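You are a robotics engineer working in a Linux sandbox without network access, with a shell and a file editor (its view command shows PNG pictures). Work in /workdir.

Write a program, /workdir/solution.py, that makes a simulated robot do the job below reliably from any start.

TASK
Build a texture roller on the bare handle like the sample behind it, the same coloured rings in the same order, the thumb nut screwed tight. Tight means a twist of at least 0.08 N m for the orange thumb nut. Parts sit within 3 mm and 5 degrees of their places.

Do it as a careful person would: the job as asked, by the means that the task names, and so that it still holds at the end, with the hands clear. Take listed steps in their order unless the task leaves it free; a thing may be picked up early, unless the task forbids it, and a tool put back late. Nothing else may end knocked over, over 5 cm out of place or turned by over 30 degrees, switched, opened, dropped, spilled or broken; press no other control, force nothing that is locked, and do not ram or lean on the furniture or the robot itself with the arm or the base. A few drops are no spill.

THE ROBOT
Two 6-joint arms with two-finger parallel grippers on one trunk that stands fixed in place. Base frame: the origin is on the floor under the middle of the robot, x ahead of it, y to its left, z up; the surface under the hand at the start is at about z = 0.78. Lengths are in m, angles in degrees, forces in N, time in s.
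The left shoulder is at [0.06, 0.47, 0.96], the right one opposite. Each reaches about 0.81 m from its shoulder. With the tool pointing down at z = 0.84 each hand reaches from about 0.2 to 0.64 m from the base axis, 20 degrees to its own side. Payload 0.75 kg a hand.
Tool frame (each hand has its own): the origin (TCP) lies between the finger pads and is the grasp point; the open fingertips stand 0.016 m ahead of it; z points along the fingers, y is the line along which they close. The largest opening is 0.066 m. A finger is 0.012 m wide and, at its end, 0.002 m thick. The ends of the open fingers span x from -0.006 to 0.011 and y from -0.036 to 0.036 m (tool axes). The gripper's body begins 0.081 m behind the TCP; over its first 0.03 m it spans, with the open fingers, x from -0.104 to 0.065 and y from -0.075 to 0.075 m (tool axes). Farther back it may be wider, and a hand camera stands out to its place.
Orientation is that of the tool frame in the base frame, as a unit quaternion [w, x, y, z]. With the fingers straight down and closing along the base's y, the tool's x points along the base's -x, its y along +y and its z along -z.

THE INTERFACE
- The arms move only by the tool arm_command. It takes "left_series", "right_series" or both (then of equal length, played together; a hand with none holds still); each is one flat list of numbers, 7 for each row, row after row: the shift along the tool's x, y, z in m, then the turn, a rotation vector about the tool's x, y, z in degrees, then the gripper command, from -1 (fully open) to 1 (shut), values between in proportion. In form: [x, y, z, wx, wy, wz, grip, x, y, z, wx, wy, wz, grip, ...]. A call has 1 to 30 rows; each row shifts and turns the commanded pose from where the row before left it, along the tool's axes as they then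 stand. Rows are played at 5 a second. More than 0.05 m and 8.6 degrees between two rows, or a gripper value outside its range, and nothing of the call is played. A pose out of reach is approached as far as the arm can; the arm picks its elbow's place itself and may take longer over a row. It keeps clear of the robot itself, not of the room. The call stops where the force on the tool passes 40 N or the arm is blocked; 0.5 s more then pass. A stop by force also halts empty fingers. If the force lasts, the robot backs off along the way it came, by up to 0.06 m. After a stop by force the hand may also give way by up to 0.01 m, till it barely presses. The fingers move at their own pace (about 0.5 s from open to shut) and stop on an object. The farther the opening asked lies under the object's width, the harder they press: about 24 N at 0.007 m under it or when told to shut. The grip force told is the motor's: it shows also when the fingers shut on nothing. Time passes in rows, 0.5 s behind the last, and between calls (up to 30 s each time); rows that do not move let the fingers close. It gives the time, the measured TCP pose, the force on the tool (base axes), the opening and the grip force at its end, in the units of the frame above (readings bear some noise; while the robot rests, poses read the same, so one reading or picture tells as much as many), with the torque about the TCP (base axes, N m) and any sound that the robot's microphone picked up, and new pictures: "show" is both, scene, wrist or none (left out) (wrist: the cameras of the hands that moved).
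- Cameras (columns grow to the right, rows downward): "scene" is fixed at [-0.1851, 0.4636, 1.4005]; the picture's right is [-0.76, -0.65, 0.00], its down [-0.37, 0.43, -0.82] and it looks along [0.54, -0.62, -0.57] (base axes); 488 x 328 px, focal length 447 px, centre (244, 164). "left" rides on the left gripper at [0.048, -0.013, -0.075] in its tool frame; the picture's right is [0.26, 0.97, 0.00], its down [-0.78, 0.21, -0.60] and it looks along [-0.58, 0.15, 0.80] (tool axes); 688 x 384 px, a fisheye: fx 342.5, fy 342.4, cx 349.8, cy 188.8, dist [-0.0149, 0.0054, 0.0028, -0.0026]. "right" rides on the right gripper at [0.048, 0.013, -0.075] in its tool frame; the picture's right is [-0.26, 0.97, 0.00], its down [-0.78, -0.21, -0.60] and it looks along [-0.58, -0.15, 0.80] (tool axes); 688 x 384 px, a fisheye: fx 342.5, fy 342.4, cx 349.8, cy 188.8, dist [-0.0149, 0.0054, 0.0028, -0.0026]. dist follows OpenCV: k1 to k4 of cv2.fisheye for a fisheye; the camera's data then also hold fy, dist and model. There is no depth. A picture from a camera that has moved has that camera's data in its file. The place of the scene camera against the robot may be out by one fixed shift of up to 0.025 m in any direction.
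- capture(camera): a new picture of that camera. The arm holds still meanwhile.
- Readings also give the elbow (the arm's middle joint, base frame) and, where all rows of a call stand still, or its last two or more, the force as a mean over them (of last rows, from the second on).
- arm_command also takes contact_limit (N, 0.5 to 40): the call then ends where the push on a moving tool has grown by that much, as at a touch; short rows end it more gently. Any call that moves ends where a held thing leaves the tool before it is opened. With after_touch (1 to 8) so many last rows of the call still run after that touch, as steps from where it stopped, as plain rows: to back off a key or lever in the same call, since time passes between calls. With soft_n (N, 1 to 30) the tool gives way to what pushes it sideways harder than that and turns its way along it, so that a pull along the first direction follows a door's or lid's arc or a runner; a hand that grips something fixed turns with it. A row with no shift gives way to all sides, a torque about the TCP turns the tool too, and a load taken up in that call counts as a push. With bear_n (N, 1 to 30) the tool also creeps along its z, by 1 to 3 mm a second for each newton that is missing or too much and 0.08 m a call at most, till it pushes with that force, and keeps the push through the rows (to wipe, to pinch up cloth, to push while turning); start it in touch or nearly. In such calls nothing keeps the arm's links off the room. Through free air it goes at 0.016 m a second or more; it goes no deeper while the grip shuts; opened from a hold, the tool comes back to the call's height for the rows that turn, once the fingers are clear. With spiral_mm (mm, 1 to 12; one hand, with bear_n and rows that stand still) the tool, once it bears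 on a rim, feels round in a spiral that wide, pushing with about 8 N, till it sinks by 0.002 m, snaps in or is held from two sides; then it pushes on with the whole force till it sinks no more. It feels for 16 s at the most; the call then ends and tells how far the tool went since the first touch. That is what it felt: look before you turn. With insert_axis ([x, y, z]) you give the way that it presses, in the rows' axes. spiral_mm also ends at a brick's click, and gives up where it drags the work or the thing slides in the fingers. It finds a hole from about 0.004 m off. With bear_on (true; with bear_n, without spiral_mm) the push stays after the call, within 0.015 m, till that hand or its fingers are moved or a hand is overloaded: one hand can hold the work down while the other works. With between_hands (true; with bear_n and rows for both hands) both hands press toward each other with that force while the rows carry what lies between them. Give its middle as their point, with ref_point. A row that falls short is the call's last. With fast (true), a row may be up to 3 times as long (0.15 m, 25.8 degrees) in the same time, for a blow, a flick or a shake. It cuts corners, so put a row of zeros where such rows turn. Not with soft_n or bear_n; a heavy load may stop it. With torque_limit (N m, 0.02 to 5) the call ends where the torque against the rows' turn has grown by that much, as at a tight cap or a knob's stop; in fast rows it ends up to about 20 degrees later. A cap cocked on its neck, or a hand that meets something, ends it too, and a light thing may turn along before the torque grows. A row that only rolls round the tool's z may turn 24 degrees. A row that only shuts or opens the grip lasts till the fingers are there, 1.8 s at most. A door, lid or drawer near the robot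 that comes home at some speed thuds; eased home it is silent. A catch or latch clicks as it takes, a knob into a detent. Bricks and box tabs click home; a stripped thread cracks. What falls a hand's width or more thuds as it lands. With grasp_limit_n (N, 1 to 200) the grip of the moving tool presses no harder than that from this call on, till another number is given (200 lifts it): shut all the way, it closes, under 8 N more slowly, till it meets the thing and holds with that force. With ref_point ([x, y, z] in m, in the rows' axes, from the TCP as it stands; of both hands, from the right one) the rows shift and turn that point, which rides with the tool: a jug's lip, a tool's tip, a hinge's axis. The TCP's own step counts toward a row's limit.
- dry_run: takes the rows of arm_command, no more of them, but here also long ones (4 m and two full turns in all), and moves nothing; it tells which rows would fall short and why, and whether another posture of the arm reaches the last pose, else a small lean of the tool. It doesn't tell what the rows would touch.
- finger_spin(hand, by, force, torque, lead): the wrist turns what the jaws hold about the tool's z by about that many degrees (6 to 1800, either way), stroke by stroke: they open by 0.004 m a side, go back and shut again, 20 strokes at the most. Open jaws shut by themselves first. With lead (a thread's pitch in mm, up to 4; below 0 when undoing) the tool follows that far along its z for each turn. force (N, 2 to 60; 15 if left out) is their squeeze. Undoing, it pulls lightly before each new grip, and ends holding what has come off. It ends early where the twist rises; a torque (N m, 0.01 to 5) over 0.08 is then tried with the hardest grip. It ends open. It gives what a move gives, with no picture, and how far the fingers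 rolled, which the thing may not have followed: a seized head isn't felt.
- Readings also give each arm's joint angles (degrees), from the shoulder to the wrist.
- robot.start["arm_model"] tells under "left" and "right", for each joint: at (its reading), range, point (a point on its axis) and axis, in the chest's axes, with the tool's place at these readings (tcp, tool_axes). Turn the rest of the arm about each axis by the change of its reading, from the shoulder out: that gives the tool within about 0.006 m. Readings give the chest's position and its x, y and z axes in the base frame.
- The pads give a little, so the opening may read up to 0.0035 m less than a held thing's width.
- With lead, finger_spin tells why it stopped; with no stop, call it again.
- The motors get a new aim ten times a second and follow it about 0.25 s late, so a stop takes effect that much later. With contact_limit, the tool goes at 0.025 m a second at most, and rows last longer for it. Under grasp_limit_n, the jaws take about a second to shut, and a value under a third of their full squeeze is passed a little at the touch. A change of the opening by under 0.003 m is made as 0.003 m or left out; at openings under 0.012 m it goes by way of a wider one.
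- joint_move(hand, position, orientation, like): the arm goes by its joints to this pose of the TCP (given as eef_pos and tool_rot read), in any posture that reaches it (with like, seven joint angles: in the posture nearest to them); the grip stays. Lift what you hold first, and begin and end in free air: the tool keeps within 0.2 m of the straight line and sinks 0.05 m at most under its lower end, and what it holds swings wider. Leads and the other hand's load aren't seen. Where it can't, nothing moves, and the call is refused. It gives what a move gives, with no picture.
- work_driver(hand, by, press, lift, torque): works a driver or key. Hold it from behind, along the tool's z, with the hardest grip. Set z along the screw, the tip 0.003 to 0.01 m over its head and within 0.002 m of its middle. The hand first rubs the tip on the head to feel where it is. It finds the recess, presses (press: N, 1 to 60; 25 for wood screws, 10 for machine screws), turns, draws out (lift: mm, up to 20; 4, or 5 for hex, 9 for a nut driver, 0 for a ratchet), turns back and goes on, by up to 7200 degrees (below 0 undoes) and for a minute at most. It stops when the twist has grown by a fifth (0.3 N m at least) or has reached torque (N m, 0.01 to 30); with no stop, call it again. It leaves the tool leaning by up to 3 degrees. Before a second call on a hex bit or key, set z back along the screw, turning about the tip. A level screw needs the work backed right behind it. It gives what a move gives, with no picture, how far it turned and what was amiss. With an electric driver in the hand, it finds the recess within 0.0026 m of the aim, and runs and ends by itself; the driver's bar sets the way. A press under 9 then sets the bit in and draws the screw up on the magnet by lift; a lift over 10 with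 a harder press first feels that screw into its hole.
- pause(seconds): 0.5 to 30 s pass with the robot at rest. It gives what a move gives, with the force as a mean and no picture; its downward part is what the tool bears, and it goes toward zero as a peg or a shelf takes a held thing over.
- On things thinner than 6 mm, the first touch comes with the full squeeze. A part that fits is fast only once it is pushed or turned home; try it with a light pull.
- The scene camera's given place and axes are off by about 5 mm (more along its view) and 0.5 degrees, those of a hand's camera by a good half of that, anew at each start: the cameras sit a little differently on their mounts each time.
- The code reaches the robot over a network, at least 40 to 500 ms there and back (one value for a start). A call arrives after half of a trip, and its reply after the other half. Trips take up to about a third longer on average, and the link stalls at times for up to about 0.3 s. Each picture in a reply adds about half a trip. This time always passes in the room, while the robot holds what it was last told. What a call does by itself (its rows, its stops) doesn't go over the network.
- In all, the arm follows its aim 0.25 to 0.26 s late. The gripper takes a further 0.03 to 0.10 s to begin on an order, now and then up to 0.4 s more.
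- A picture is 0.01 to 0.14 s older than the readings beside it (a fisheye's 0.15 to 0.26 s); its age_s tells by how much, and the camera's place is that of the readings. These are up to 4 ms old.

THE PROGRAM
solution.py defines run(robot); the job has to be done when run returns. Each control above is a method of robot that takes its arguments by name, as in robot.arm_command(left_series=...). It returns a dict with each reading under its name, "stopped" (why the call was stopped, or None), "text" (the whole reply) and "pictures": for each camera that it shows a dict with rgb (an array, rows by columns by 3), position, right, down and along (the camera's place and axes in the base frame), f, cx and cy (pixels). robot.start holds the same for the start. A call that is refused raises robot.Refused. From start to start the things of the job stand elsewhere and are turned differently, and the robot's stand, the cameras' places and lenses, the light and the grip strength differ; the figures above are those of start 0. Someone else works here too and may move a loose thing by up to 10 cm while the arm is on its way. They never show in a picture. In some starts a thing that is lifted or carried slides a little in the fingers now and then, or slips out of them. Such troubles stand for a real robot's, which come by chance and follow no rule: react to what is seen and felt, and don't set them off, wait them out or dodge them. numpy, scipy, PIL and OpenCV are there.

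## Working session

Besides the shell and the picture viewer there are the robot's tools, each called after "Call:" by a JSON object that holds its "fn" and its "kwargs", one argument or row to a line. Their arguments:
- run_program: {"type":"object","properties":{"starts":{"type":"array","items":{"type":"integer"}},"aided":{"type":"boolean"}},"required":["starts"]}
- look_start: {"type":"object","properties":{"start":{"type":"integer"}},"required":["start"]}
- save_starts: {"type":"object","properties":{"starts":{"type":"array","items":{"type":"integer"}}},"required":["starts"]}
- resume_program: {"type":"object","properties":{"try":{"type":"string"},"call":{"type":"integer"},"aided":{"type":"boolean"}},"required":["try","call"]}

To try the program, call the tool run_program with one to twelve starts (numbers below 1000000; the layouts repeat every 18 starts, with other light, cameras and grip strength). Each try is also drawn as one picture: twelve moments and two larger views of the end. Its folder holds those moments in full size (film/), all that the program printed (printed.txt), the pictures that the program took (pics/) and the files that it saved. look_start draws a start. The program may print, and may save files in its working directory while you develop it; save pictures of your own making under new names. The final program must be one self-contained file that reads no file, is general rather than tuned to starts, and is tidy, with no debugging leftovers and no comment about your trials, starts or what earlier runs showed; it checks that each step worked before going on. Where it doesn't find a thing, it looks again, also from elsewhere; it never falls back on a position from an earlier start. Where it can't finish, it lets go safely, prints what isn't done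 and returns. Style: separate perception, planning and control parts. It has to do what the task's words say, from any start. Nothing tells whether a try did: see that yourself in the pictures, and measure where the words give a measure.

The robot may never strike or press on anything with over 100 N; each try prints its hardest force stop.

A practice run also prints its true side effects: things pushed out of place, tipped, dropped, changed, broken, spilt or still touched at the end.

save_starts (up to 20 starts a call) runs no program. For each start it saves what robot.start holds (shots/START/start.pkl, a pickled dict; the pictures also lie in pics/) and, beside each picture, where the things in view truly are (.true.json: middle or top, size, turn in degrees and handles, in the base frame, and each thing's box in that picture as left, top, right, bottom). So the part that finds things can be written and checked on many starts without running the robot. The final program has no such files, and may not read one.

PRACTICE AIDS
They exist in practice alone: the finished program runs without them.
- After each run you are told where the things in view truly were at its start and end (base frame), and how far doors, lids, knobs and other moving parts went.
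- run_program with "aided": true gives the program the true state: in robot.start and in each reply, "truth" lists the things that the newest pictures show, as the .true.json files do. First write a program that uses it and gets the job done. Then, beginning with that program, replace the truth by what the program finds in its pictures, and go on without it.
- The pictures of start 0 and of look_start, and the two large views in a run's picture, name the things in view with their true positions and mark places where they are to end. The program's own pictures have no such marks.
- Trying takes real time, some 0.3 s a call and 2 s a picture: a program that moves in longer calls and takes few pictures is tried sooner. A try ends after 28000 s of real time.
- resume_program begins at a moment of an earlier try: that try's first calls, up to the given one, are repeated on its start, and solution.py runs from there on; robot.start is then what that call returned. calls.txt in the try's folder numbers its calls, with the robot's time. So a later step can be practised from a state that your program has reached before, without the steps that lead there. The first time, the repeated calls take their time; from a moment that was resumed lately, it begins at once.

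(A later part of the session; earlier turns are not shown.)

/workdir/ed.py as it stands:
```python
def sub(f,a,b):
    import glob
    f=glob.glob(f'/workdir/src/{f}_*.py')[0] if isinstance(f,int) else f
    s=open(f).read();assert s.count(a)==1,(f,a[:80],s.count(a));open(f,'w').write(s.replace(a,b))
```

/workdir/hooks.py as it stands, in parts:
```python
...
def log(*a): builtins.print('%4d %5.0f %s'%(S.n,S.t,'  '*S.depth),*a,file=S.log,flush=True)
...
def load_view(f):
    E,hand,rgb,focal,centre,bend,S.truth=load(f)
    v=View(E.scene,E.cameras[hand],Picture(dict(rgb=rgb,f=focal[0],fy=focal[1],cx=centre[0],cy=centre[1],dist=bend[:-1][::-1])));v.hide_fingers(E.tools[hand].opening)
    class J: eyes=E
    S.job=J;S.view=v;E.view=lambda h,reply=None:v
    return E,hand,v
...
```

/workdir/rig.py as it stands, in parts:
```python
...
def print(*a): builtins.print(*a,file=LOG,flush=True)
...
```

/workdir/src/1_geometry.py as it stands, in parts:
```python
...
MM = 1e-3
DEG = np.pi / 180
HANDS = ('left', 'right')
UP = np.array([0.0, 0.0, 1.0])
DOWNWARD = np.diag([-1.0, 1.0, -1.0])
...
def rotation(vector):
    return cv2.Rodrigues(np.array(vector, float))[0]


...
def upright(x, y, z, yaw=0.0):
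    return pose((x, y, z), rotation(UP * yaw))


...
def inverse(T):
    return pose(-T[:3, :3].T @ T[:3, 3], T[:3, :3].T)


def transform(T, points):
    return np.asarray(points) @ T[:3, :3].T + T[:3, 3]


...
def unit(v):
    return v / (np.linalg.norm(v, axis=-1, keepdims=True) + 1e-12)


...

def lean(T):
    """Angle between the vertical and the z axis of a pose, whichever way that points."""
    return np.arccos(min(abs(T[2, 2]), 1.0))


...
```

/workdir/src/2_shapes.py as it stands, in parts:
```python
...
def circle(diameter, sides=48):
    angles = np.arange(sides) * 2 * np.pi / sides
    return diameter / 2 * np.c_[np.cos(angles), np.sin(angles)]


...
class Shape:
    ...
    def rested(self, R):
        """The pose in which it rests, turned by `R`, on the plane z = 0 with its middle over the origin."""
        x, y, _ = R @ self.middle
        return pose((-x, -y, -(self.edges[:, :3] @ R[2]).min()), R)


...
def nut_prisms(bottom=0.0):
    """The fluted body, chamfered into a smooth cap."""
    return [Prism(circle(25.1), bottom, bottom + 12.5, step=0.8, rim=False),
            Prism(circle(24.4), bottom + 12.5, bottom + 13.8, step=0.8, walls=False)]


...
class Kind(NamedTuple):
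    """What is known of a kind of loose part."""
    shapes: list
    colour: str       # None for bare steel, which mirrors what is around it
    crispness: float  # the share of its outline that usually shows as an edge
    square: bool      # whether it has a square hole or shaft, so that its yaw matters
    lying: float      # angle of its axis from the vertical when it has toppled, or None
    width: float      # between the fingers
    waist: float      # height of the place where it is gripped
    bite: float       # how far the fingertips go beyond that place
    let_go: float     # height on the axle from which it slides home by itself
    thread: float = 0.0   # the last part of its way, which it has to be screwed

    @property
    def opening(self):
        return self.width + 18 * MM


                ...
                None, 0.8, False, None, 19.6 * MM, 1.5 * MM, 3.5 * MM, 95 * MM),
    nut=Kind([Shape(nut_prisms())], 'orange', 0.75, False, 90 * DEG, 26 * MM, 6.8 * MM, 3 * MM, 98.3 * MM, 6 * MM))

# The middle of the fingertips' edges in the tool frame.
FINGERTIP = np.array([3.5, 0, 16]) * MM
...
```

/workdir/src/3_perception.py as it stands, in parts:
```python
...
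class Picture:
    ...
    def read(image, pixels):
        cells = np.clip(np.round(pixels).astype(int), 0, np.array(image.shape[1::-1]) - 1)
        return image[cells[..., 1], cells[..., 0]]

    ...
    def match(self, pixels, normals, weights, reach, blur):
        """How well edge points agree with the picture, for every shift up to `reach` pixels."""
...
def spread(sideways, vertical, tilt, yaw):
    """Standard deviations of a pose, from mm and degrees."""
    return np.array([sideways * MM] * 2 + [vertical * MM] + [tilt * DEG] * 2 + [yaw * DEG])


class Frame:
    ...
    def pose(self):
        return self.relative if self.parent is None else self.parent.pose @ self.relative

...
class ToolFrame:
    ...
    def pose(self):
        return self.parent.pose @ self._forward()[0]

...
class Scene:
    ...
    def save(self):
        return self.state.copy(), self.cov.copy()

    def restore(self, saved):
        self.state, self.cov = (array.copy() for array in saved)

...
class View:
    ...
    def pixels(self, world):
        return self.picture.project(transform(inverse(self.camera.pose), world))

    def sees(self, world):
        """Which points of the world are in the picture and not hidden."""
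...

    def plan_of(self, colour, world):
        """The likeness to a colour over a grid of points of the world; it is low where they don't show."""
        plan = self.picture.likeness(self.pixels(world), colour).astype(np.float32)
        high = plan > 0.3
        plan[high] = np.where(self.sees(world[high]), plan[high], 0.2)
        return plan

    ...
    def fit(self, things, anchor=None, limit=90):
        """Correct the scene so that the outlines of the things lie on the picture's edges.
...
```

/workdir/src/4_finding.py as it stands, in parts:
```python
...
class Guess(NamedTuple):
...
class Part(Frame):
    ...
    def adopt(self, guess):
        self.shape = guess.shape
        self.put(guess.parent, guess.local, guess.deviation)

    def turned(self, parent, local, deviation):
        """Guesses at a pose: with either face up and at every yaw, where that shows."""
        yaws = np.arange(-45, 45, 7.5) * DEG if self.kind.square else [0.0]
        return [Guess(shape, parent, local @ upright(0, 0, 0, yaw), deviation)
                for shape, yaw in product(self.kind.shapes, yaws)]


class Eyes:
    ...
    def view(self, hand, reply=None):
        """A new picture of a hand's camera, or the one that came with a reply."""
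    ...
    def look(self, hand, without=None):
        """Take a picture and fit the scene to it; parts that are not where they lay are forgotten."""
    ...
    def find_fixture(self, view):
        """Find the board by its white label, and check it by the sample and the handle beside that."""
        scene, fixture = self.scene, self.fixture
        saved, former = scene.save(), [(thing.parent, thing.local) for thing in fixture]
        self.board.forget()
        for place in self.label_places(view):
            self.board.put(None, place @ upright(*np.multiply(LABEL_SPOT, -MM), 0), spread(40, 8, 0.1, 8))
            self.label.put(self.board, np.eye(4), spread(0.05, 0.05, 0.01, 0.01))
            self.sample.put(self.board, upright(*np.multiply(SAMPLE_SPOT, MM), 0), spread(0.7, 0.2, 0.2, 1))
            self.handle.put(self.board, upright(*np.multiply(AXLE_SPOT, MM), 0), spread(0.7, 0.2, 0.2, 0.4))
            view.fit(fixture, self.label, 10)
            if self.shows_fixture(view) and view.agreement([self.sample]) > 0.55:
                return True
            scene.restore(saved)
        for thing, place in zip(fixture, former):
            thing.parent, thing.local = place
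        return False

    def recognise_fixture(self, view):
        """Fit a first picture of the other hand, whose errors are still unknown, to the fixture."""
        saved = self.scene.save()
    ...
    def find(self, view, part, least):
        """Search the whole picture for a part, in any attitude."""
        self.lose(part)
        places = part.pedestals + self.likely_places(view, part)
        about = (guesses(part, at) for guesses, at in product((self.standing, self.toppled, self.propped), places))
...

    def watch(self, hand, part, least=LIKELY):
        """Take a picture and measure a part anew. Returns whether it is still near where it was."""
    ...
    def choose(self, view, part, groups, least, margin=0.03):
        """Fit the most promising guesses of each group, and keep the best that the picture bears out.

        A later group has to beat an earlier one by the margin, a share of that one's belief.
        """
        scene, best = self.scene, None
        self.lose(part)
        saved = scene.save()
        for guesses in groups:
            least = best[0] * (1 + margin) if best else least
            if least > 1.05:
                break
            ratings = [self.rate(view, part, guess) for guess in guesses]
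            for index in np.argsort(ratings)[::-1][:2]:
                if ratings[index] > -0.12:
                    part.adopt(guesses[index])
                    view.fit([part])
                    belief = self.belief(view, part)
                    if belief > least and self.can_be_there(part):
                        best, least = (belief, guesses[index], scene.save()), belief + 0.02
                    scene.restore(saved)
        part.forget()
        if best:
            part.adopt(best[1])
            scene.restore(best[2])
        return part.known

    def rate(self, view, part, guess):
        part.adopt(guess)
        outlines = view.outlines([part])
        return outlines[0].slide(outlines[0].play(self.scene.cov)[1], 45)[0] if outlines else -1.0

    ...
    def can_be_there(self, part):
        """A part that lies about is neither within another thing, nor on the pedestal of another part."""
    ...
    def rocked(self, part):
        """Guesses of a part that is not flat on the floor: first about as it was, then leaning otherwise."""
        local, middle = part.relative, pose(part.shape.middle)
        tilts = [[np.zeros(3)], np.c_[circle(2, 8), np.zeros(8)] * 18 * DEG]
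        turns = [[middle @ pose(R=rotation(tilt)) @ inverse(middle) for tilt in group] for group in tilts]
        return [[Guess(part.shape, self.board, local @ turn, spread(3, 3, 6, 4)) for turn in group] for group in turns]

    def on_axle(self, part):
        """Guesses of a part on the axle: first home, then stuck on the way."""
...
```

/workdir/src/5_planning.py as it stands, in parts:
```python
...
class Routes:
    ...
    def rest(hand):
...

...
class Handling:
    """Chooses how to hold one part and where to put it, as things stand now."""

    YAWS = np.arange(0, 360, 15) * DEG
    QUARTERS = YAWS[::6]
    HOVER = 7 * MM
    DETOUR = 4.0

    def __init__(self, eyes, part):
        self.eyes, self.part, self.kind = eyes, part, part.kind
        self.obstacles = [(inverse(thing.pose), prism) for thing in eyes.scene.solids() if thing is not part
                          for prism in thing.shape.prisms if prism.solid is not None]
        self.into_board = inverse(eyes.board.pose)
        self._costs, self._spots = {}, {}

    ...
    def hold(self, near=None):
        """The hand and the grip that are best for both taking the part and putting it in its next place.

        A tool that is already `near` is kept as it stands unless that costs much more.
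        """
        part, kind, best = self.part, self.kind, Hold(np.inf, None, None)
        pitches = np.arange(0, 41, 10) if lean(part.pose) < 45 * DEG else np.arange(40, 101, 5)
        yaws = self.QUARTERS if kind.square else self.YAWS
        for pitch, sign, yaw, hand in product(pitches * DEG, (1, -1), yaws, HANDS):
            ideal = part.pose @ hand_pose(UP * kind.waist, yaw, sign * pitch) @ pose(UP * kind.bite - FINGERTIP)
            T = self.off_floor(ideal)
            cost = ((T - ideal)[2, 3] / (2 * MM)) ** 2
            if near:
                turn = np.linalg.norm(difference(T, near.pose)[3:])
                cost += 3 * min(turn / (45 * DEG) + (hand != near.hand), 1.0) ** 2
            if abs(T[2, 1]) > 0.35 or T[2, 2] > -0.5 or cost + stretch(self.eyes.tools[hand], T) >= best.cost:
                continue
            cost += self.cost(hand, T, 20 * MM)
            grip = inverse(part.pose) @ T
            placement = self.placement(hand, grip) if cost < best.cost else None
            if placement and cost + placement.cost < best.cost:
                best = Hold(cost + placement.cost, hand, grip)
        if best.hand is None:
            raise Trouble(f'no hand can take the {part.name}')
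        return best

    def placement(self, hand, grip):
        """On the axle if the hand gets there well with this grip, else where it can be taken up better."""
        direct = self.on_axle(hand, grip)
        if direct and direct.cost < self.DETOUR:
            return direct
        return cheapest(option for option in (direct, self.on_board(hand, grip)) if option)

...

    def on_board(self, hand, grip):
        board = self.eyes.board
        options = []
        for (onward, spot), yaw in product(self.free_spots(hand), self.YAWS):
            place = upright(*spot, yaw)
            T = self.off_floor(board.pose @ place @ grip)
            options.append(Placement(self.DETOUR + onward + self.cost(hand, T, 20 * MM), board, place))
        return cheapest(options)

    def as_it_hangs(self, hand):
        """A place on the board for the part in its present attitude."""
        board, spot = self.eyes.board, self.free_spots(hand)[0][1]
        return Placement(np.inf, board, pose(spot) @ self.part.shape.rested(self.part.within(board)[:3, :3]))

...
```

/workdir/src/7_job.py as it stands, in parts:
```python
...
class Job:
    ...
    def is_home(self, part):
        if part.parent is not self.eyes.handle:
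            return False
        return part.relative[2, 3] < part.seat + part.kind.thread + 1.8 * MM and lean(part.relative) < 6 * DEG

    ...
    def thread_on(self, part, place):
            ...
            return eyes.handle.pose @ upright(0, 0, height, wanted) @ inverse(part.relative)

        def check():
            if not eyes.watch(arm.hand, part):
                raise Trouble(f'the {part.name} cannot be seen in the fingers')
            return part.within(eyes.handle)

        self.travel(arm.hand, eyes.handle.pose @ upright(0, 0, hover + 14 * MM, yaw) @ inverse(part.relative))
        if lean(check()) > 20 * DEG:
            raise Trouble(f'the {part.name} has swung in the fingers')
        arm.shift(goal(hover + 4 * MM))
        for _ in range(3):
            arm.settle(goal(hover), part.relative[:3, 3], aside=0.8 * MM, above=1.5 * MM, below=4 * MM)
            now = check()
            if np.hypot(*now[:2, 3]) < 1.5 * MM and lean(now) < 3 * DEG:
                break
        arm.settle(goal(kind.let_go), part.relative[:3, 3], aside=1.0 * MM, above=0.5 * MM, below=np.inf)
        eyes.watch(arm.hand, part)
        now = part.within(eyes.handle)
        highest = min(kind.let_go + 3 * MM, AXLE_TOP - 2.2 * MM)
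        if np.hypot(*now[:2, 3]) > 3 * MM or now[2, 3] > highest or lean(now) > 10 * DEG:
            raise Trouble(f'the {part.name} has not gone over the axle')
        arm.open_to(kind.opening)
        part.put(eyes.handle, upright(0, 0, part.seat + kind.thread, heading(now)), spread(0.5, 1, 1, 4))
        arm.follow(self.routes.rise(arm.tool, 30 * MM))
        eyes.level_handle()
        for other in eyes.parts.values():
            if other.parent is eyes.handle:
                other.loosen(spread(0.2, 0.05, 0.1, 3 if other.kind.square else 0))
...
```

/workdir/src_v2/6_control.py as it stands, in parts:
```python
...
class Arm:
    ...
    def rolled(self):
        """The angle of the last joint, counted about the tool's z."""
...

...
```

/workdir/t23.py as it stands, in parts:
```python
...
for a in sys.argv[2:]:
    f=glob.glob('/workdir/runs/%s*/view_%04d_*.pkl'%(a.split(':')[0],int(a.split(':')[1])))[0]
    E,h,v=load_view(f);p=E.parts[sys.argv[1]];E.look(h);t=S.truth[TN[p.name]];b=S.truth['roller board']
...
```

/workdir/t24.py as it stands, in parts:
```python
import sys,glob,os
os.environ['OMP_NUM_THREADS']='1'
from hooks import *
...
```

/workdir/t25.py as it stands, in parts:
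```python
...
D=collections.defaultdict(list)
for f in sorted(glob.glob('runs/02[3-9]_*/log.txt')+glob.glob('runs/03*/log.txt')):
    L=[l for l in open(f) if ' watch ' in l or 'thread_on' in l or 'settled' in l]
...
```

View /workdir/v/m1.jpg

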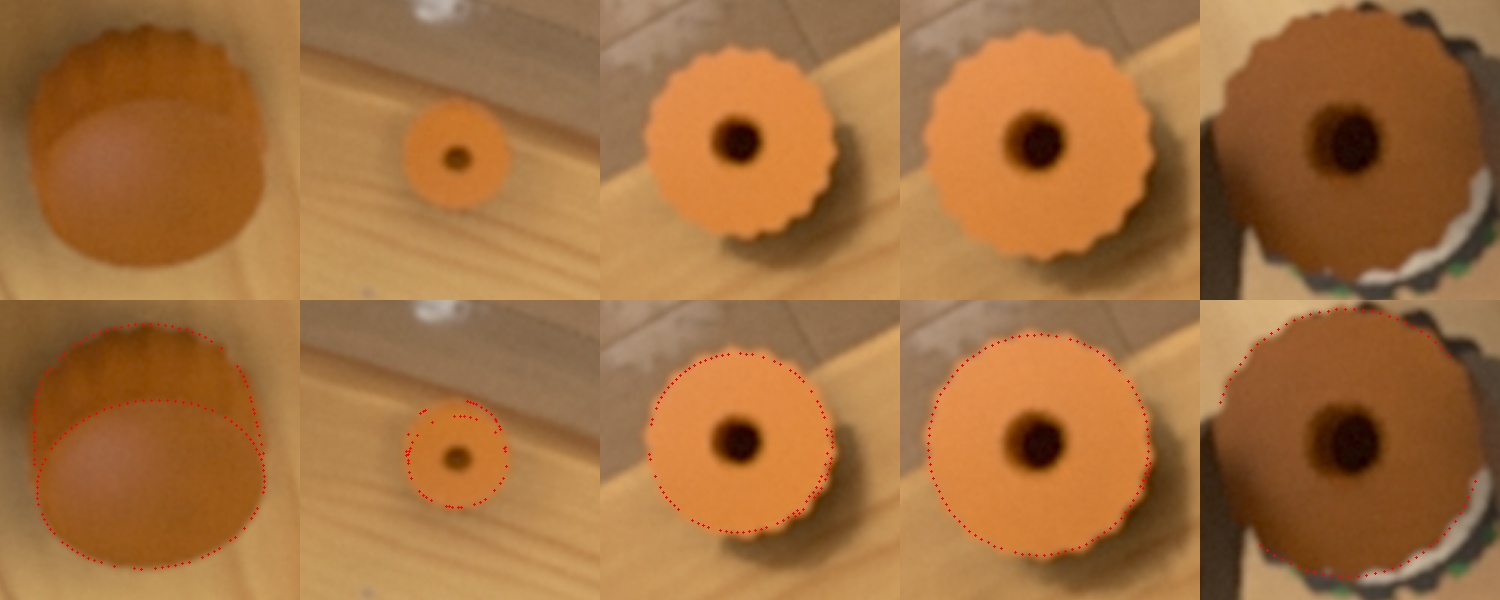

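View /workdir/v/m.jpg

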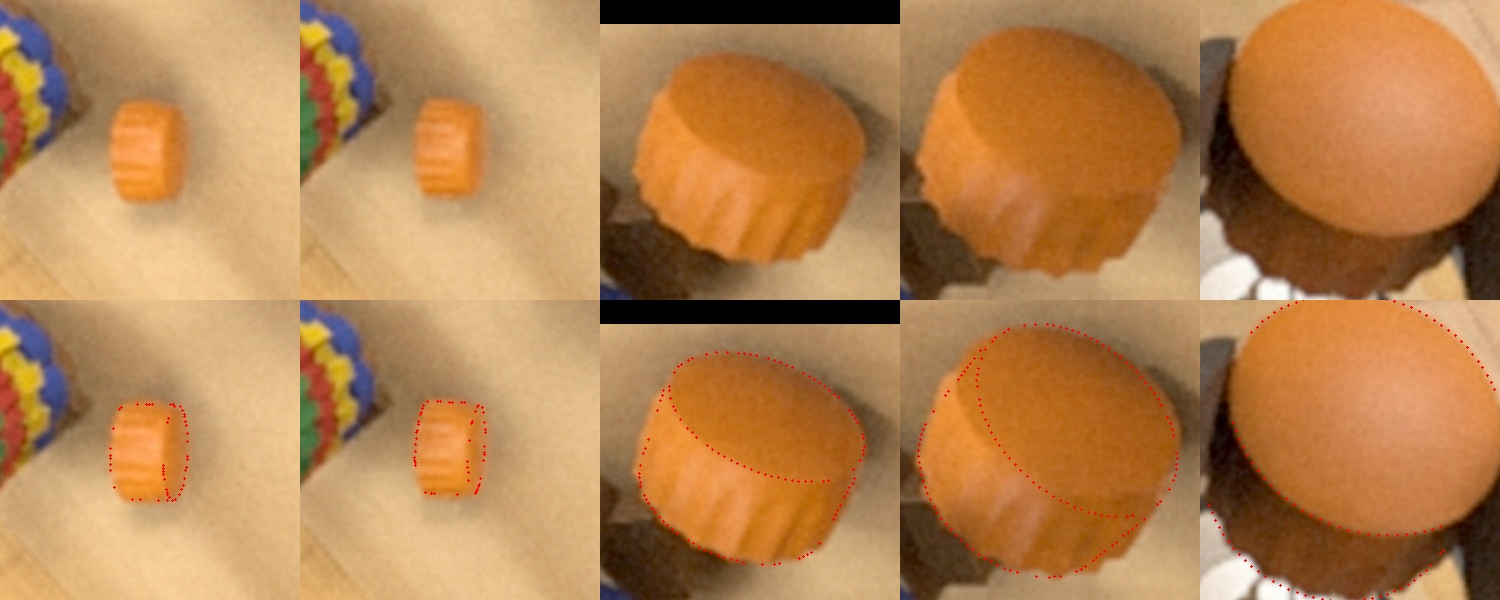

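```bash
cd /workdir && rm -rf src_v4 && cp -r src src_v4 && python - <<'E'
from ed import sub
sub(2,"""    thread: float = 0.0   # the last part of its way, which it has to be screwed
""","""    thread: float = 0.0    # the last part of its way, which it has to be screwed
    capped: bool = False   # whether its hole is closed at the top
""")
sub(2,"""    nut=Kind([Shape(nut_prisms())], 'orange', 0.75, False, 90 * DEG, 26 * MM, 6.8 * MM, 3 * MM, 98.3 * MM, 6 * MM))
""","""    nut=Kind([Shape(nut_prisms())], 'orange', 0.75, False, 90 * DEG, 26 * MM, 6.8 * MM, 3 * MM, 98.3 * MM,
             thread=6 * MM, capped=True))
""")
sub(3,'''    def plan_of(self, colour, world):
''','''    def middle_shade(self, part):
        """Whether a part's top faces the camera, and how bright the middle of the face shown is against the rest."""
        T = part.pose
        facing = unit(self.camera.pose[:3, 3] - transform(T, part.shape.middle)) @ T[:3, 2]
        face = np.vstack([circle(2, 6), circle(16, 12)]) * MM
        world = transform(T, np.c_[face, np.full(len(face), part.shape.height * (facing > 0))])
        seen, levels = self.sees(world), self.picture.read(self.picture.soft, self.pixels(world)).sum(1) + 1
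        if abs(facing) < 0.4 or not seen[:6].all() or seen[6:].sum() < 7:
            return facing > 0, None
        return facing > 0, levels[:6].mean() / levels[6:][seen[6:]].min()

    def plan_of(self, colour, world):
''')
E
cat > t26.py <<'E'
import sys,glob,os,re
os.environ['OMP_NUM_THREADS']='1'
from hooks import *
out=open(sys.argv[1],'w')
for pat in sys.argv[2:]:
  for d in sorted(glob.glob('runs/'+pat)):
    if not os.path.exists(d+'/log.txt'): continue
    for l in open(d+'/log.txt'):
        m=re.match(r' *(\d+) .*(watch|find) True nut\[(board|left|right)\].*tilt(\d+)\s*$',l)
        if not m: continue
        f=glob.glob(d+'/view_%04d_*.pkl'%int(m.group(1)))
        if not f: continue
        try: E,h,v=load_view(f[0])
        except Exception as e: print('skip',f);break
        p=E.parts['nut'];E.take_stock=lambda v:None
        ok=E.watch(h,p) if m.group(2)=='watch' else E.find(E.look(h),p,.66)
        if ok:
            top,r=v.middle_shade(p)
            print(d.split('/')[1],m.group(1),m.group(3),'truetilt',m.group(4),'top',top,'ratio',None if r is None else round(float(r),2),file=out,flush=True)
E
(timeout 560 python t26.py /tmp/a.txt '033*' '027*' '026*' '030*' & timeout 560 python t26.py /tmp/b.txt '025*' '028*' '024*'; wait); cat /tmp/a.txt /tmp/b.txt > v/shade.txt; wc -l v/shade.txt
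python - <<'E'
import numpy as np,collections
D=collections.defaultdict(list)
for l in open('/workdir/v/shade.txt'):
    w=l.split();t=int(w[4]);D['up' if t<45 else 'edge' if t<135 else 'down',w[2]=='board',w[6]].append((w[8],w[0],w[1]))
for k,v in sorted(D.items()):
    r=sorted((float(a),b,c) for a,b,c in v if a!='None');print(k,len(v),'told',len(r),r[:4],r[-2:])
E
```

```text
406 v/shade.txt
('down', False, 'True') 53 told 53 [(0.09, '033_start95', '414'), (0.12, '033_start95', '427'), (0.14, '033_start95', '409'), (0.15, '033_start95', '433')] [(0.83, '033_start95', '790'), (0.88, '033_start95', '707')]
('down', True, 'True') 14 told 14 [(0.07, '033_start95', '399'), (0.07, '033_start95', '401'), (0.09, '033_start95', '639'), (0.09, '033_start95', '719')] [(0.5, '033_start95', '480'), (0.54, '033_start95', '482')]
('edge', True, 'False') 3 told 0 [] []
('edge', True, 'True') 16 told 7 [(1.05, '027_start86', '620'), (1.11, '027_start86', '551'), (1.11, '027_start86', '559'), (1.25, '027_start86', '625')] [(1.3, '027_start86', '546'), (1.35, '027_start86', '627')]
('up', False, 'True') 158 told 158 [(1.02, '025_start74', '304'), (1.02, '025_start74', '311'), (1.03, '028_start92', '389'), (1.04, '025_start74', '317')] [(2.2, '028_start90', '378'), (2.2, '028_start91', '362')]
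('up', True, 'False') 1 told 0 [] []
('up', True, 'True') 161 told 160 [(1.01, '024_start53', '315'), (1.01, '025_start71', '307'), (1.02, '025_start68', '368'), (1.03, '024_start52', '290')] [(1.54, '025_start69', '388'), (1.63, '028_start89', '409')]
```

```bash
cd /workdir && python - <<'E'
from ed import sub
sub(1,'''def lean(T):
    """Angle between the vertical and the z axis of a pose, whichever way that points."""
    return np.arccos(min(abs(T[2, 2]), 1.0))
''','''def tilt(T):
    """Angle between straight up and the z axis of a pose."""
    return np.arccos(np.clip(T[2, 2], -1.0, 1.0))


def lean(T):
    """Angle between the vertical and the z axis of a pose, whichever way that points."""
    return min(tilt(T), np.pi - tilt(T))
''')
sub(3,'''    def middle_shade(self, part):
        """Whether a part's top faces the camera, and how bright the middle of the face shown is against the rest."""
''','''    def shows_other_face(self, part):
        """Whether a capped part shows its dark hole where the cap should be, or the other way round."""
''')
sub(3,'''            return facing > 0, None
        return facing > 0, levels[:6].mean() / levels[6:][seen[6:]].min()
''','''            return False
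        shade = levels[:6].mean() / levels[6:][seen[6:]].min()
        return shade < 0.8 if facing > 0 else shade > 0.97
''')
sub(4,'''    def turned(self, parent, local, deviation):
''','''    def rolled(self, R):
        """Its pose under its parent after a turn about its middle, in its own axes."""
        return self.relative @ pose(self.shape.middle, R) @ pose(-self.shape.middle)

    def turned(self, parent, local, deviation):
''')
sub(4,'''                    part.adopt(guesses[index])
                    view.fit([part])
                    belief = self.belief(view, part)
                    if belief > least and self.can_be_there(part):
                        best, least = (belief, guesses[index], scene.save()), belief + 0.02
''','''                    guess = self.try_out(view, part, guesses[index])
                    belief = self.belief(view, part)
                    if belief > least and self.can_be_there(part):
                        best, least = (belief, guess, scene.save()), belief + 0.02
''')
sub(4,'''    def rate(self, view, part, guess):
''','''    def try_out(self, view, part, guess):
        """Fit a guess, turned over if the picture shows the other face. Returns the guess that was fitted."""
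        saved = self.scene.save()
        part.adopt(guess)
        view.fit([part])
        if part.kind.capped and view.shows_other_face(part):
            guess = guess._replace(local=part.rolled(DOWNWARD))
            self.scene.restore(saved)
            part.adopt(guess)
            view.fit([part])
        return guess

    def rate(self, view, part, guess):
''')
sub(4,'''        local, middle = part.relative, pose(part.shape.middle)
        tilts = [[np.zeros(3)], np.c_[circle(2, 8), np.zeros(8)] * 18 * DEG]
        turns = [[middle @ pose(R=rotation(tilt)) @ inverse(middle) for tilt in group] for group in tilts]
        return [[Guess(part.shape, self.board, local @ turn, spread(3, 3, 6, 4)) for turn in group] for group in turns]
''','''        return [[Guess(part.shape, self.board, part.rolled(rotation(turn)), spread(3, 3, 6, 4)) for turn in turns]
                for turns in ([np.zeros(3)], np.c_[circle(2, 8), np.zeros(8)] * 18 * DEG)]
''')
sub(5,'''        pitches = np.arange(0, 41, 10) if lean(part.pose) < 45 * DEG else np.arange(40, 101, 5)
''','''        pitches = self.PITCHES[round(tilt(part.pose) / (90 * DEG))]
''')
sub(5,"product(pitches * DEG, (1, -1), yaws, HANDS)","product(np.radians(pitches), (1, -1), yaws, HANDS)")
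sub(5,'''    QUARTERS = YAWS[::6]
''','''    QUARTERS = YAWS[::6]
    PITCHES = range(0, 41, 10), range(40, 101, 5), range(135, 146, 2)   # for a part upright, toppled, upside down
''')
sub(5,'''        direct = self.on_axle(hand, grip)
''','''        if tilt(grip) < 73 * DEG:
            return self.on_its_side(hand, grip)
        direct = self.on_axle(hand, grip)
''')
sub(5,'''    def on_board(self, hand, grip):
''','''    def on_board(self, hand, grip, attitude=np.eye(4)):
''')
sub(5,'''            place = upright(*spot, yaw)
''','''            place = upright(*spot, yaw) @ attitude
''')
sub(5,'''    def as_it_hangs(self, hand):
''','''    def on_its_side(self, hand, grip):
        """For a part held from below: so nearly on its side that it tips there when it is let go."""
        axis = unit(np.cross(UP, grip[:3, 2]))
        return self.on_board(hand, grip, self.part.shape.rested(rotation(axis * 103 * DEG)))

    def as_it_hangs(self, hand):
''')
sub(7,"and lean(part.relative) < 6 * DEG","and tilt(part.relative) < 6 * DEG")
sub(7,"if lean(check()) > 20 * DEG:","if tilt(check()) > 20 * DEG:")
sub(7,"and lean(now) < 3 * DEG:","and tilt(now) < 3 * DEG:")
sub(7,"or lean(now) > 10 * DEG:","or tilt(now) > 10 * DEG:")
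E
grep -n "tilt" src/*.py | cut -c1-170
```

```text
src/1_geometry.py:98:def tilt(T):
src/1_geometry.py:105:    return min(tilt(T), np.pi - tilt(T))
src/3_perception.py:147:def spread(sideways, vertical, tilt, yaw):
src/3_perception.py:149:    return np.array([sideways * MM] * 2 + [vertical * MM] + [tilt * DEG] * 2 + [yaw * DEG])
src/5_planning.py:69:        for hand, tilt in product(hands, np.arange(0, 31, 5) * DEG):
src/5_planning.py:71:            R = rotation(outward_axis(tool, target) * tilt) @ hand_pose(target, yaw)[:3, :3]
src/5_planning.py:184:        pitches = self.PITCHES[round(tilt(part.pose) / (90 * DEG))]
src/5_planning.py:206:        if tilt(grip) < 73 * DEG:
src/5_planning.py:263:        return min(stretch(tool, pose(position, rotation(axis * tilt) @ DOWNWARD) @ pose(-FINGERTIP * UP))
src/5_planning.py:264:                   for tilt in np.arange(0, most + DEG, 12 * DEG))
src/7_job.py:189:        return part.relative[2, 3] < part.seat + part.kind.thread + 1.8 * MM and tilt(part.relative) < 6 * DEG
src/7_job.py:303:        if tilt(check()) > 20 * DEG:
src/7_job.py:309:            if np.hypot(*now[:2, 3]) < 1.5 * MM and tilt(now) < 3 * DEG:
src/7_job.py:315:        if np.hypot(*now[:2, 3]) > 3 * MM or now[2, 3] > highest or tilt(now) > 10 * DEG:
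```

```bash
cd /workdir; ls; ls src; diff -r src src_v4 | head -300
```

```text
__pycache__
an1.py
an10.py
an2.py
an3.py
an4.py
an5.py
an6.py
an7.py
an8.py
an9.py
bench
build.py
cols.pkl
crop.py
dev.py
ed.py
ends.py
exlib.py
final_v1.py
final_v3.py
final_v4.py
fing.py
hooks.py
kin.py
lg
mont.py
moved.py
pics
plot.py
poses0.pkl
poses1.pkl
poses2.pkl
probe.py
rig.py
runs
shots
show.py
slid.py
solution.py
src
src_old
src_v1
src_v2
src_v4
start0
stat1.py
survey.py
t1.py
t10.py
t11.py
t12.py
t13.py
t14.py
t15.py
t16.py
t17.py
t18.py
t19.py
t2.py
t20.py
t21.py
t22.py
t23.py
t24.py
t25.py
t26.py
t3.py
t4.py
t5.py
t6.py
t7.py
t8.py
t9.py
v
vis0.py
zoom.py
1_geometry.py
2_shapes.py
3_perception.py
4_finding.py
5_planning.py
6_control.py
7_job.py
diff -r src/1_geometry.py src_v4/1_geometry.py
98,102d97
< def tilt(T):
<     """Angle between straight up and the z axis of a pose."""
<     return np.arccos(np.clip(T[2, 2], -1.0, 1.0))
< 
< 
105c100
<     return min(tilt(T), np.pi - tilt(T))
---
>     return np.arccos(min(abs(T[2, 2]), 1.0))
diff -r src/2_shapes.py src_v4/2_shapes.py
225,226c225
<     thread: float = 0.0    # the last part of its way, which it has to be screwed
<     capped: bool = False   # whether its hole is closed at the top
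---
>     thread: float = 0.0   # the last part of its way, which it has to be screwed
245,246c244
<     nut=Kind([Shape(nut_prisms())], 'orange', 0.75, False, 90 * DEG, 26 * MM, 6.8 * MM, 3 * MM, 98.3 * MM,
<              thread=6 * MM, capped=True))
---
>     nut=Kind([Shape(nut_prisms())], 'orange', 0.75, False, 90 * DEG, 26 * MM, 6.8 * MM, 3 * MM, 98.3 * MM, 6 * MM))
diff -r src/3_perception.py src_v4/3_perception.py
420,431d419
<     def shows_other_face(self, part):
<         """Whether a capped part shows its dark hole where the cap should be, or the other way round."""
<         T = part.pose
<         facing = unit(self.camera.pose[:3, 3] - transform(T, part.shape.middle)) @ T[:3, 2]
<         face = np.vstack([circle(2, 6), circle(16, 12)]) * MM
<         world = transform(T, np.c_[face, np.full(len(face), part.shape.height * (facing > 0))])
<         seen, levels = self.sees(world), self.picture.read(self.picture.soft, self.pixels(world)).sum(1) + 1
<         if abs(facing) < 0.4 or not seen[:6].all() or seen[6:].sum() < 7:
<             return False
<         shade = levels[:6].mean() / levels[6:][seen[6:]].min()
<         return shade < 0.8 if facing > 0 else shade > 0.97
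< 
diff -r src/4_finding.py src_v4/4_finding.py
37,40d36
<     def rolled(self, R):
<         """Its pose under its parent after a turn about its middle, in its own axes."""
<         return self.relative @ pose(self.shape.middle, R) @ pose(-self.shape.middle)
< 
238c234,235
<                     guess = self.try_out(view, part, guesses[index])
---
>                     part.adopt(guesses[index])
>                     view.fit([part])
241c238
<                         best, least = (belief, guess, scene.save()), belief + 0.02
---
>                         best, least = (belief, guesses[index], scene.save()), belief + 0.02
249,260d245
<     def try_out(self, view, part, guess):
<         """Fit a guess, turned over if the picture shows the other face. Returns the guess that was fitted."""
<         saved = self.scene.save()
<         part.adopt(guess)
<         view.fit([part])
<         if part.kind.capped and view.shows_other_face(part):
<             guess = guess._replace(local=part.rolled(DOWNWARD))
<             self.scene.restore(saved)
<             part.adopt(guess)
<             view.fit([part])
<         return guess
< 
327,328c312,315
<         return [[Guess(part.shape, self.board, part.rolled(rotation(turn)), spread(3, 3, 6, 4)) for turn in turns]
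<                 for turns in ([np.zeros(3)], np.c_[circle(2, 8), np.zeros(8)] * 18 * DEG)]
---
>         local, middle = part.relative, pose(part.shape.middle)
>         tilts = [[np.zeros(3)], np.c_[circle(2, 8), np.zeros(8)] * 18 * DEG]
>         turns = [[middle @ pose(R=rotation(tilt)) @ inverse(middle) for tilt in group] for group in tilts]
>         return [[Guess(part.shape, self.board, local @ turn, spread(3, 3, 6, 4)) for turn in group] for group in turns]
diff -r src/5_planning.py src_v4/5_planning.py
131d130
<     PITCHES = range(0, 41, 10), range(40, 101, 5), range(135, 146, 2)   # for a part upright, toppled, upside down
184c183
<         pitches = self.PITCHES[round(tilt(part.pose) / (90 * DEG))]
---
>         pitches = np.arange(0, 41, 10) if lean(part.pose) < 45 * DEG else np.arange(40, 101, 5)
186c185
<         for pitch, sign, yaw, hand in product(np.radians(pitches), (1, -1), yaws, HANDS):
---
>         for pitch, sign, yaw, hand in product(pitches * DEG, (1, -1), yaws, HANDS):
206,207d204
<         if tilt(grip) < 73 * DEG:
<             return self.on_its_side(hand, grip)
221c218
<     def on_board(self, hand, grip, attitude=np.eye(4)):
---
>     def on_board(self, hand, grip):
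225c222
<             place = upright(*spot, yaw) @ attitude
---
>             place = upright(*spot, yaw)
229,233d225
< 
<     def on_its_side(self, hand, grip):
<         """For a part held from below: so nearly on its side that it tips there when it is let go."""
<         axis = unit(np.cross(UP, grip[:3, 2]))
<         return self.on_board(hand, grip, self.part.shape.rested(rotation(axis * 103 * DEG)))
diff -r src/7_job.py src_v4/7_job.py
189c189
<         return part.relative[2, 3] < part.seat + part.kind.thread + 1.8 * MM and tilt(part.relative) < 6 * DEG
---
>         return part.relative[2, 3] < part.seat + part.kind.thread + 1.8 * MM and lean(part.relative) < 6 * DEG
303c303
<         if tilt(check()) > 20 * DEG:
---
>         if lean(check()) > 20 * DEG:
309c309
<             if np.hypot(*now[:2, 3]) < 1.5 * MM and tilt(now) < 3 * DEG:
---
>             if np.hypot(*now[:2, 3]) < 1.5 * MM and lean(now) < 3 * DEG:
315c315
<         if np.hypot(*now[:2, 3]) > 3 * MM or now[2, 3] > highest or tilt(now) > 10 * DEG:
---
>         if np.hypot(*now[:2, 3]) > 3 * MM or now[2, 3] > highest or lean(now) > 10 * DEG:
```

```bash
cd /workdir; wc -l src/*; grep -n "tilt" src/*.py; cat src/5_planning.py
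```

```text
  177 src/1_geometry.py
  272 src/2_shapes.py
  514 src/3_perception.py
  346 src/4_finding.py
  264 src/5_planning.py
  125 src/6_control.py
  403 src/7_job.py
 2101 total
src/1_geometry.py:98:def tilt(T):
src/1_geometry.py:105:    return min(tilt(T), np.pi - tilt(T))
src/3_perception.py:147:def spread(sideways, vertical, tilt, yaw):
src/3_perception.py:149:    return np.array([sideways * MM] * 2 + [vertical * MM] + [tilt * DEG] * 2 + [yaw * DEG])
src/5_planning.py:69:        for hand, tilt in product(hands, np.arange(0, 31, 5) * DEG):
src/5_planning.py:71:            R = rotation(outward_axis(tool, target) * tilt) @ hand_pose(target, yaw)[:3, :3]
src/5_planning.py:184:        pitches = self.PITCHES[round(tilt(part.pose) / (90 * DEG))]
src/5_planning.py:206:        if tilt(grip) < 73 * DEG:
src/5_planning.py:263:        return min(stretch(tool, pose(position, rotation(axis * tilt) @ DOWNWARD) @ pose(-FINGERTIP * UP))
src/5_planning.py:264:                   for tilt in np.arange(0, most + DEG, 12 * DEG))
src/7_job.py:189:        return part.relative[2, 3] < part.seat + part.kind.thread + 1.8 * MM and tilt(part.relative) < 6 * DEG
src/7_job.py:303:        if tilt(check()) > 20 * DEG:
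src/7_job.py:309:            if np.hypot(*now[:2, 3]) < 1.5 * MM and tilt(now) < 3 * DEG:
src/7_job.py:315:        if np.hypot(*now[:2, 3]) > 3 * MM or now[2, 3] > highest or tilt(now) > 10 * DEG:


# ----------------------------------------------------------------------------
# Planning
# ----------------------------------------------------------------------------

JOINT_MARGINS = np.array([3, 3, 10, 10, 10, 10]) * DEG


class Placement(NamedTuple):
    cost: float
    base: Frame         # the handle, or the board when the part is only set down
    place: np.ndarray   # the part's pose in that frame


class Hold(NamedTuple):
    cost: float
    hand: str
    grip: np.ndarray    # the tool's pose in the part's frame


def cheapest(options):
    best = min(options, key=lambda option: option[0], default=(np.inf,))
    return best if np.isfinite(best[0]) else None


def outward_axis(tool, position):
    """A turn about this axis makes the fingers point away from the shoulder."""
    return unit(np.cross(position - tool.chain.shoulder, UP))


def stretch(tool, T):
    """The cost of a pose that needs a straight elbow or a leaning hand."""
    bend = tool.bend(T)
    if bend < 15 * DEG:
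        return np.inf
    return (max(42 * DEG - bend, 0) / (10 * DEG)) ** 2 + (lean(T) / (20 * DEG)) ** 2


def strain(tool, T):
    """The cost of a pose for the whole arm; infinite near a joint's limit or a straight wrist."""
    cost = stretch(tool, T)
    q = tool.posture(T) if np.isfinite(cost) else None
    low, high = tool.chain.limits.T
    if q is None or (np.minimum(q - low, high - q) < JOINT_MARGINS).any() or q[4] < 20 * DEG:
        return np.inf
    return cost + (max(45 * DEG - q[4], 0) / (15 * DEG)) ** 2 + (q[3] / (45 * DEG)) ** 2 + (q[5] / (200 * DEG)) ** 2


class Routes:
    """Poses to look from, to rest in and to screw in, and the ways to them."""

    DOWN_SIGHT = np.array([-35, 0, 185]) * MM
    SIDE_SIGHT = np.array([-140, 0, 110]) * MM
    HEADROOM = 32 * MM
    WOUND_BACK = -150 * DEG

    def __init__(self, eyes):
        self.eyes = eyes

    @staticmethod
    def rest(hand):
        side = 1 if hand == 'left' else -1
        return hand_pose((0.29, side * 0.38, 1.02), -side * 20 * DEG)

    def viewpoint(self, target, yaw=0.0, sight=DOWN_SIGHT, hands=HANDS):
        """The hand and the pose that best bring a point into a line of sight clear of the fingers."""
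        options = []
        for hand, tilt in product(hands, np.arange(0, 31, 5) * DEG):
            tool = self.eyes.tools[hand]
            R = rotation(outward_axis(tool, target) * tilt) @ hand_pose(target, yaw)[:3, :3]
            ray = R @ sight
            T = pose(target + ray * sight[2] / ray[2], R)
            options.append((strain(tool, T), hand, T))
        best = cheapest(options)
        return best[1:] if best else None

    def viewpoints(self, targets, yaws=(0, 50, -50), **options):
        """Views of some points: first all from one side, then from the next."""
        for yaw, target in product(np.radians(yaws), targets):
            found = self.viewpoint(np.asarray(target), yaw, **options)
            if found:
                yield found

    def spinner(self, tool, position):
        """The tool pointing down at a place, with its last joint wound back for a stroke."""
        T = hand_pose(position)
        q = tool.posture(T)
        return None if q is None else T @ upright(0, 0, 0, self.WOUND_BACK - tool.chain.roll_sense * q[5])

    def eased(self, tool, T):
        """The pose, leaned just as far as it takes to keep the elbow bent."""
        axis = outward_axis(tool, T[:3, 3])
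        leaned = (displaced(T, np.r_[0, 0, 0, axis * angle]) for angle in np.arange(60) * DEG)
        return next((each for each in leaned if tool.bend(each) > 26 * DEG), T)

    def route(self, tool, goal):
        """Three legs of poses: up, across above everything that stands on the board, and down."""
        start, goal = tool.pose, self.eased(tool, goal)
        end = tool.posture(goal)
        if end is None:
            raise Trouble(f'the {tool.hand} hand cannot reach its goal')
        distance, swing = np.linalg.norm((goal - start)[:2, 3]), np.abs(end - tool.joints).max()
        count = 1 + int(max(distance / (30 * MM), swing / (7 * DEG)))
        turns = [(tool.parent.pose @ tool.chain.forward(q + tool.error)[0])[:3, :3]
                 for q in np.linspace(tool.joints, end, count + 1)]
        points = np.vstack([*gripper_points(66 * MM)] + [
            transform(part.relative, part.shape.points) for part in self.eyes.parts.values() if part.parent is tool])
        floor = self.eyes.board.pose[2, 3] if self.eyes.board.known else TABLE_HEIGHT + 40 * MM
        across = []
        for position, R in zip(np.linspace(start[:3, 3], goal[:3, 3], count + 1), turns):
            lowest = position[2] + (points @ R[2]).min()
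            across.append(raised(pose(position, R), max(0.0, floor + ROLLER_TOP + self.HEADROOM - lowest)))
        legs = self.plumb_line(start, across[0]), across[1:], self.plumb_line(across[-1], goal)
        return [[self.eased(tool, T) for T in leg] for leg in legs]

    def rise(self, tool, height):
        """One leg straight up."""
        return [[self.eased(tool, T) for T in self.plumb_line(tool.pose, raised(tool.pose, height))]]

    @staticmethod
    def plumb_line(start, end):
        return list(np.linspace(start, end, 2 + int(abs(end[2, 3] - start[2, 3]) / (18 * MM)))[1:])


class Handling:
    """Chooses how to hold one part and where to put it, as things stand now."""

    YAWS = np.arange(0, 360, 15) * DEG
    QUARTERS = YAWS[::6]
    PITCHES = range(0, 41, 10), range(40, 101, 5), range(135, 146, 2)   # for a part upright, toppled, upside down
    HOVER = 7 * MM
    DETOUR = 4.0

    def __init__(self, eyes, part):
        self.eyes, self.part, self.kind = eyes, part, part.kind
        self.obstacles = [(inverse(thing.pose), prism) for thing in eyes.scene.solids() if thing is not part
                          for prism in thing.shape.prisms if prism.solid is not None]
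        self.into_board = inverse(eyes.board.pose)
        self._costs, self._spots = {}, {}

    def distances(self, points):
        return np.min([prism.distances(transform(into, points)) for into, prism in self.obstacles], 0)

    def heights(self, points, margin=0.0):
        local = transform(self.into_board, points)
        return local[:, 2] - floor_height(local, margin)

    def off_floor(self, T):
        """The pose, raised if the fingertips would be in the board or the table."""
        tips = transform(T, gripper_points(self.kind.opening)[0])
        return raised(T, max(0.0, 0.3 * MM - self.heights(tips, 3 * MM).min()))

    def cost(self, hand, T, rise):
        """The cost of coming straight down on a pose from some height, and of opening the fingers there."""
        key = hand, np.round(T, 4).tobytes()
        if key not in self._costs:
            cost = strain(self.eyes.tools[hand], raised(T, rise))
            self._costs[key] = cost + self.crowding(T) + self.blindness(hand, T) if np.isfinite(cost) else cost
        return self._costs[key]

    def blindness(self, hand, T):
        """The cost of a camera that looks out over the board and not down on it."""
        from_plumb = np.arccos(-T[2, :3] @ self.eyes.cameras[hand].relative[:3, 2])
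        return (max(from_plumb - 55 * DEG, 0) / (15 * DEG)) ** 2

    def crowding(self, T):
        fingers, body = (transform(T, points) for points in gripper_points(self.kind.opening))
        distances = self.distances(np.vstack([fingers, body]))
        finger_room = distances[:len(fingers)].min()
        off_base = np.maximum(body[:, 0] - BASE_FRONT, body[:, 2] - BASE_TOP)
        body_room = min(distances[len(fingers):].min(), self.heights(body).min(), off_base.min())
        if finger_room < 0.8 * MM or body_room < 4 * MM:
            return np.inf
        snagged = sum(np.linalg.norm(fingers - snag, axis=1).min() < 12 * MM for snag in self.eyes.snags)
        return (3 * MM / finger_room) ** 2 + (12 * MM / body_room) ** 2 + 2 * snagged

    def hold(self, near=None):
        """The hand and the grip that are best for both taking the part and putting it in its next place.

        A tool that is already `near` is kept as it stands unless that costs much more.
        """
        part, kind, best = self.part, self.kind, Hold(np.inf, None, None)
        pitches = self.PITCHES[round(tilt(part.pose) / (90 * DEG))]
        yaws = self.QUARTERS if kind.square else self.YAWS
        for pitch, sign, yaw, hand in product(np.radians(pitches), (1, -1), yaws, HANDS):
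            ideal = part.pose @ hand_pose(UP * kind.waist, yaw, sign * pitch) @ pose(UP * kind.bite - FINGERTIP)
            T = self.off_floor(ideal)
            cost = ((T - ideal)[2, 3] / (2 * MM)) ** 2
            if near:
                turn = np.linalg.norm(difference(T, near.pose)[3:])
                cost += 3 * min(turn / (45 * DEG) + (hand != near.hand), 1.0) ** 2
            if abs(T[2, 1]) > 0.35 or T[2, 2] > -0.5 or cost + stretch(self.eyes.tools[hand], T) >= best.cost:
                continue
            cost += self.cost(hand, T, 20 * MM)
            grip = inverse(part.pose) @ T
            placement = self.placement(hand, grip) if cost < best.cost else None
            if placement and cost + placement.cost < best.cost:
                best = Hold(cost + placement.cost, hand, grip)
        if best.hand is None:
            raise Trouble(f'no hand can take the {part.name}')
        return best

    def placement(self, hand, grip):
        """On the axle if the hand gets there well with this grip, else where it can be taken up better."""
        if tilt(grip) < 73 * DEG:
            return self.on_its_side(hand, grip)
        direct = self.on_axle(hand, grip)
        if direct and direct.cost < self.DETOUR:
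            return direct
        return cheapest(option for option in (direct, self.on_board(hand, grip)) if option)

    def on_axle(self, hand, grip):
        handle, core = self.eyes.handle, self.eyes.parts['core']
        keyed = self.kind.square and self.part is not core
        places = [upright(0, 0, self.kind.let_go, yaw)
                  for yaw in (heading(core.relative) + self.QUARTERS if keyed else self.YAWS)]
        rise = AXLE_TOP + self.HOVER - self.kind.let_go
        return cheapest(Placement(self.cost(hand, handle.pose @ place @ grip, rise), handle, place) for place in places)

    def on_board(self, hand, grip, attitude=np.eye(4)):
        board = self.eyes.board
        options = []
        for (onward, spot), yaw in product(self.free_spots(hand), self.YAWS):
            place = upright(*spot, yaw) @ attitude
            T = self.off_floor(board.pose @ place @ grip)
            options.append(Placement(self.DETOUR + onward + self.cost(hand, T, 20 * MM), board, place))
        return cheapest(options)

    def on_its_side(self, hand, grip):
        """For a part held from below: so nearly on its side that it tips there when it is let go."""
        axis = unit(np.cross(UP, grip[:3, 2]))
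        return self.on_board(hand, grip, self.part.shape.rested(rotation(axis * 103 * DEG)))

    def as_it_hangs(self, hand):
        """A place on the board for the part in its present attitude."""
        board, spot = self.eyes.board, self.free_spots(hand)[0][1]
        return Placement(np.inf, board, pose(spot) @ self.part.shape.rested(self.part.within(board)[:3, :3]))

    def free_spots(self, hand):
        """Bare spots of the board that this hand reaches, each with the cost of the way on to the axle."""
        if hand not in self._spots:
            board, label, tools = self.eyes.board, self.eyes.label, self.eyes.tools
            spots = np.array(list(product(np.arange(-96, 97, 12), np.arange(-240, 241, 12), [0]))) * MM
            world = transform(board.pose, spots)
            room = np.minimum(self.distances(world), label.shape.prisms[0].distances(spots)) - self.part.shape.width / 2
            axle = transform(self.eyes.handle.pose, UP * (AXLE_TOP + self.HOVER + self.kind.waist))
            last_leg = {each: self.reach(tools[each], axle, 25 * DEG) for each in HANDS}
            options = []
            for spot, place, gap in zip(spots, world + UP * (self.kind.waist + 20 * MM), room):
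                if gap > 8 * MM:
                    onward = min(self.reach(tools[each], place, 0) + last_leg[each] for each in HANDS)
                    onward += (10 * MM / gap) ** 2
                    options.append((onward + self.reach(tools[hand], place, 25 * DEG), onward, spot))
            options.sort(key=lambda option: option[0])
            self._spots[hand] = [option[1:] for option in options[:4:3]]
        return self._spots[hand]

    @staticmethod
    def reach(tool, position, most):
        """The least stretch with which the fingertips get to a place, leaning no more than `most`."""
        axis = outward_axis(tool, position)
        return min(stretch(tool, pose(position, rotation(axis * tilt) @ DOWNWARD) @ pose(-FINGERTIP * UP))
                   for tilt in np.arange(0, most + DEG, 12 * DEG))
```

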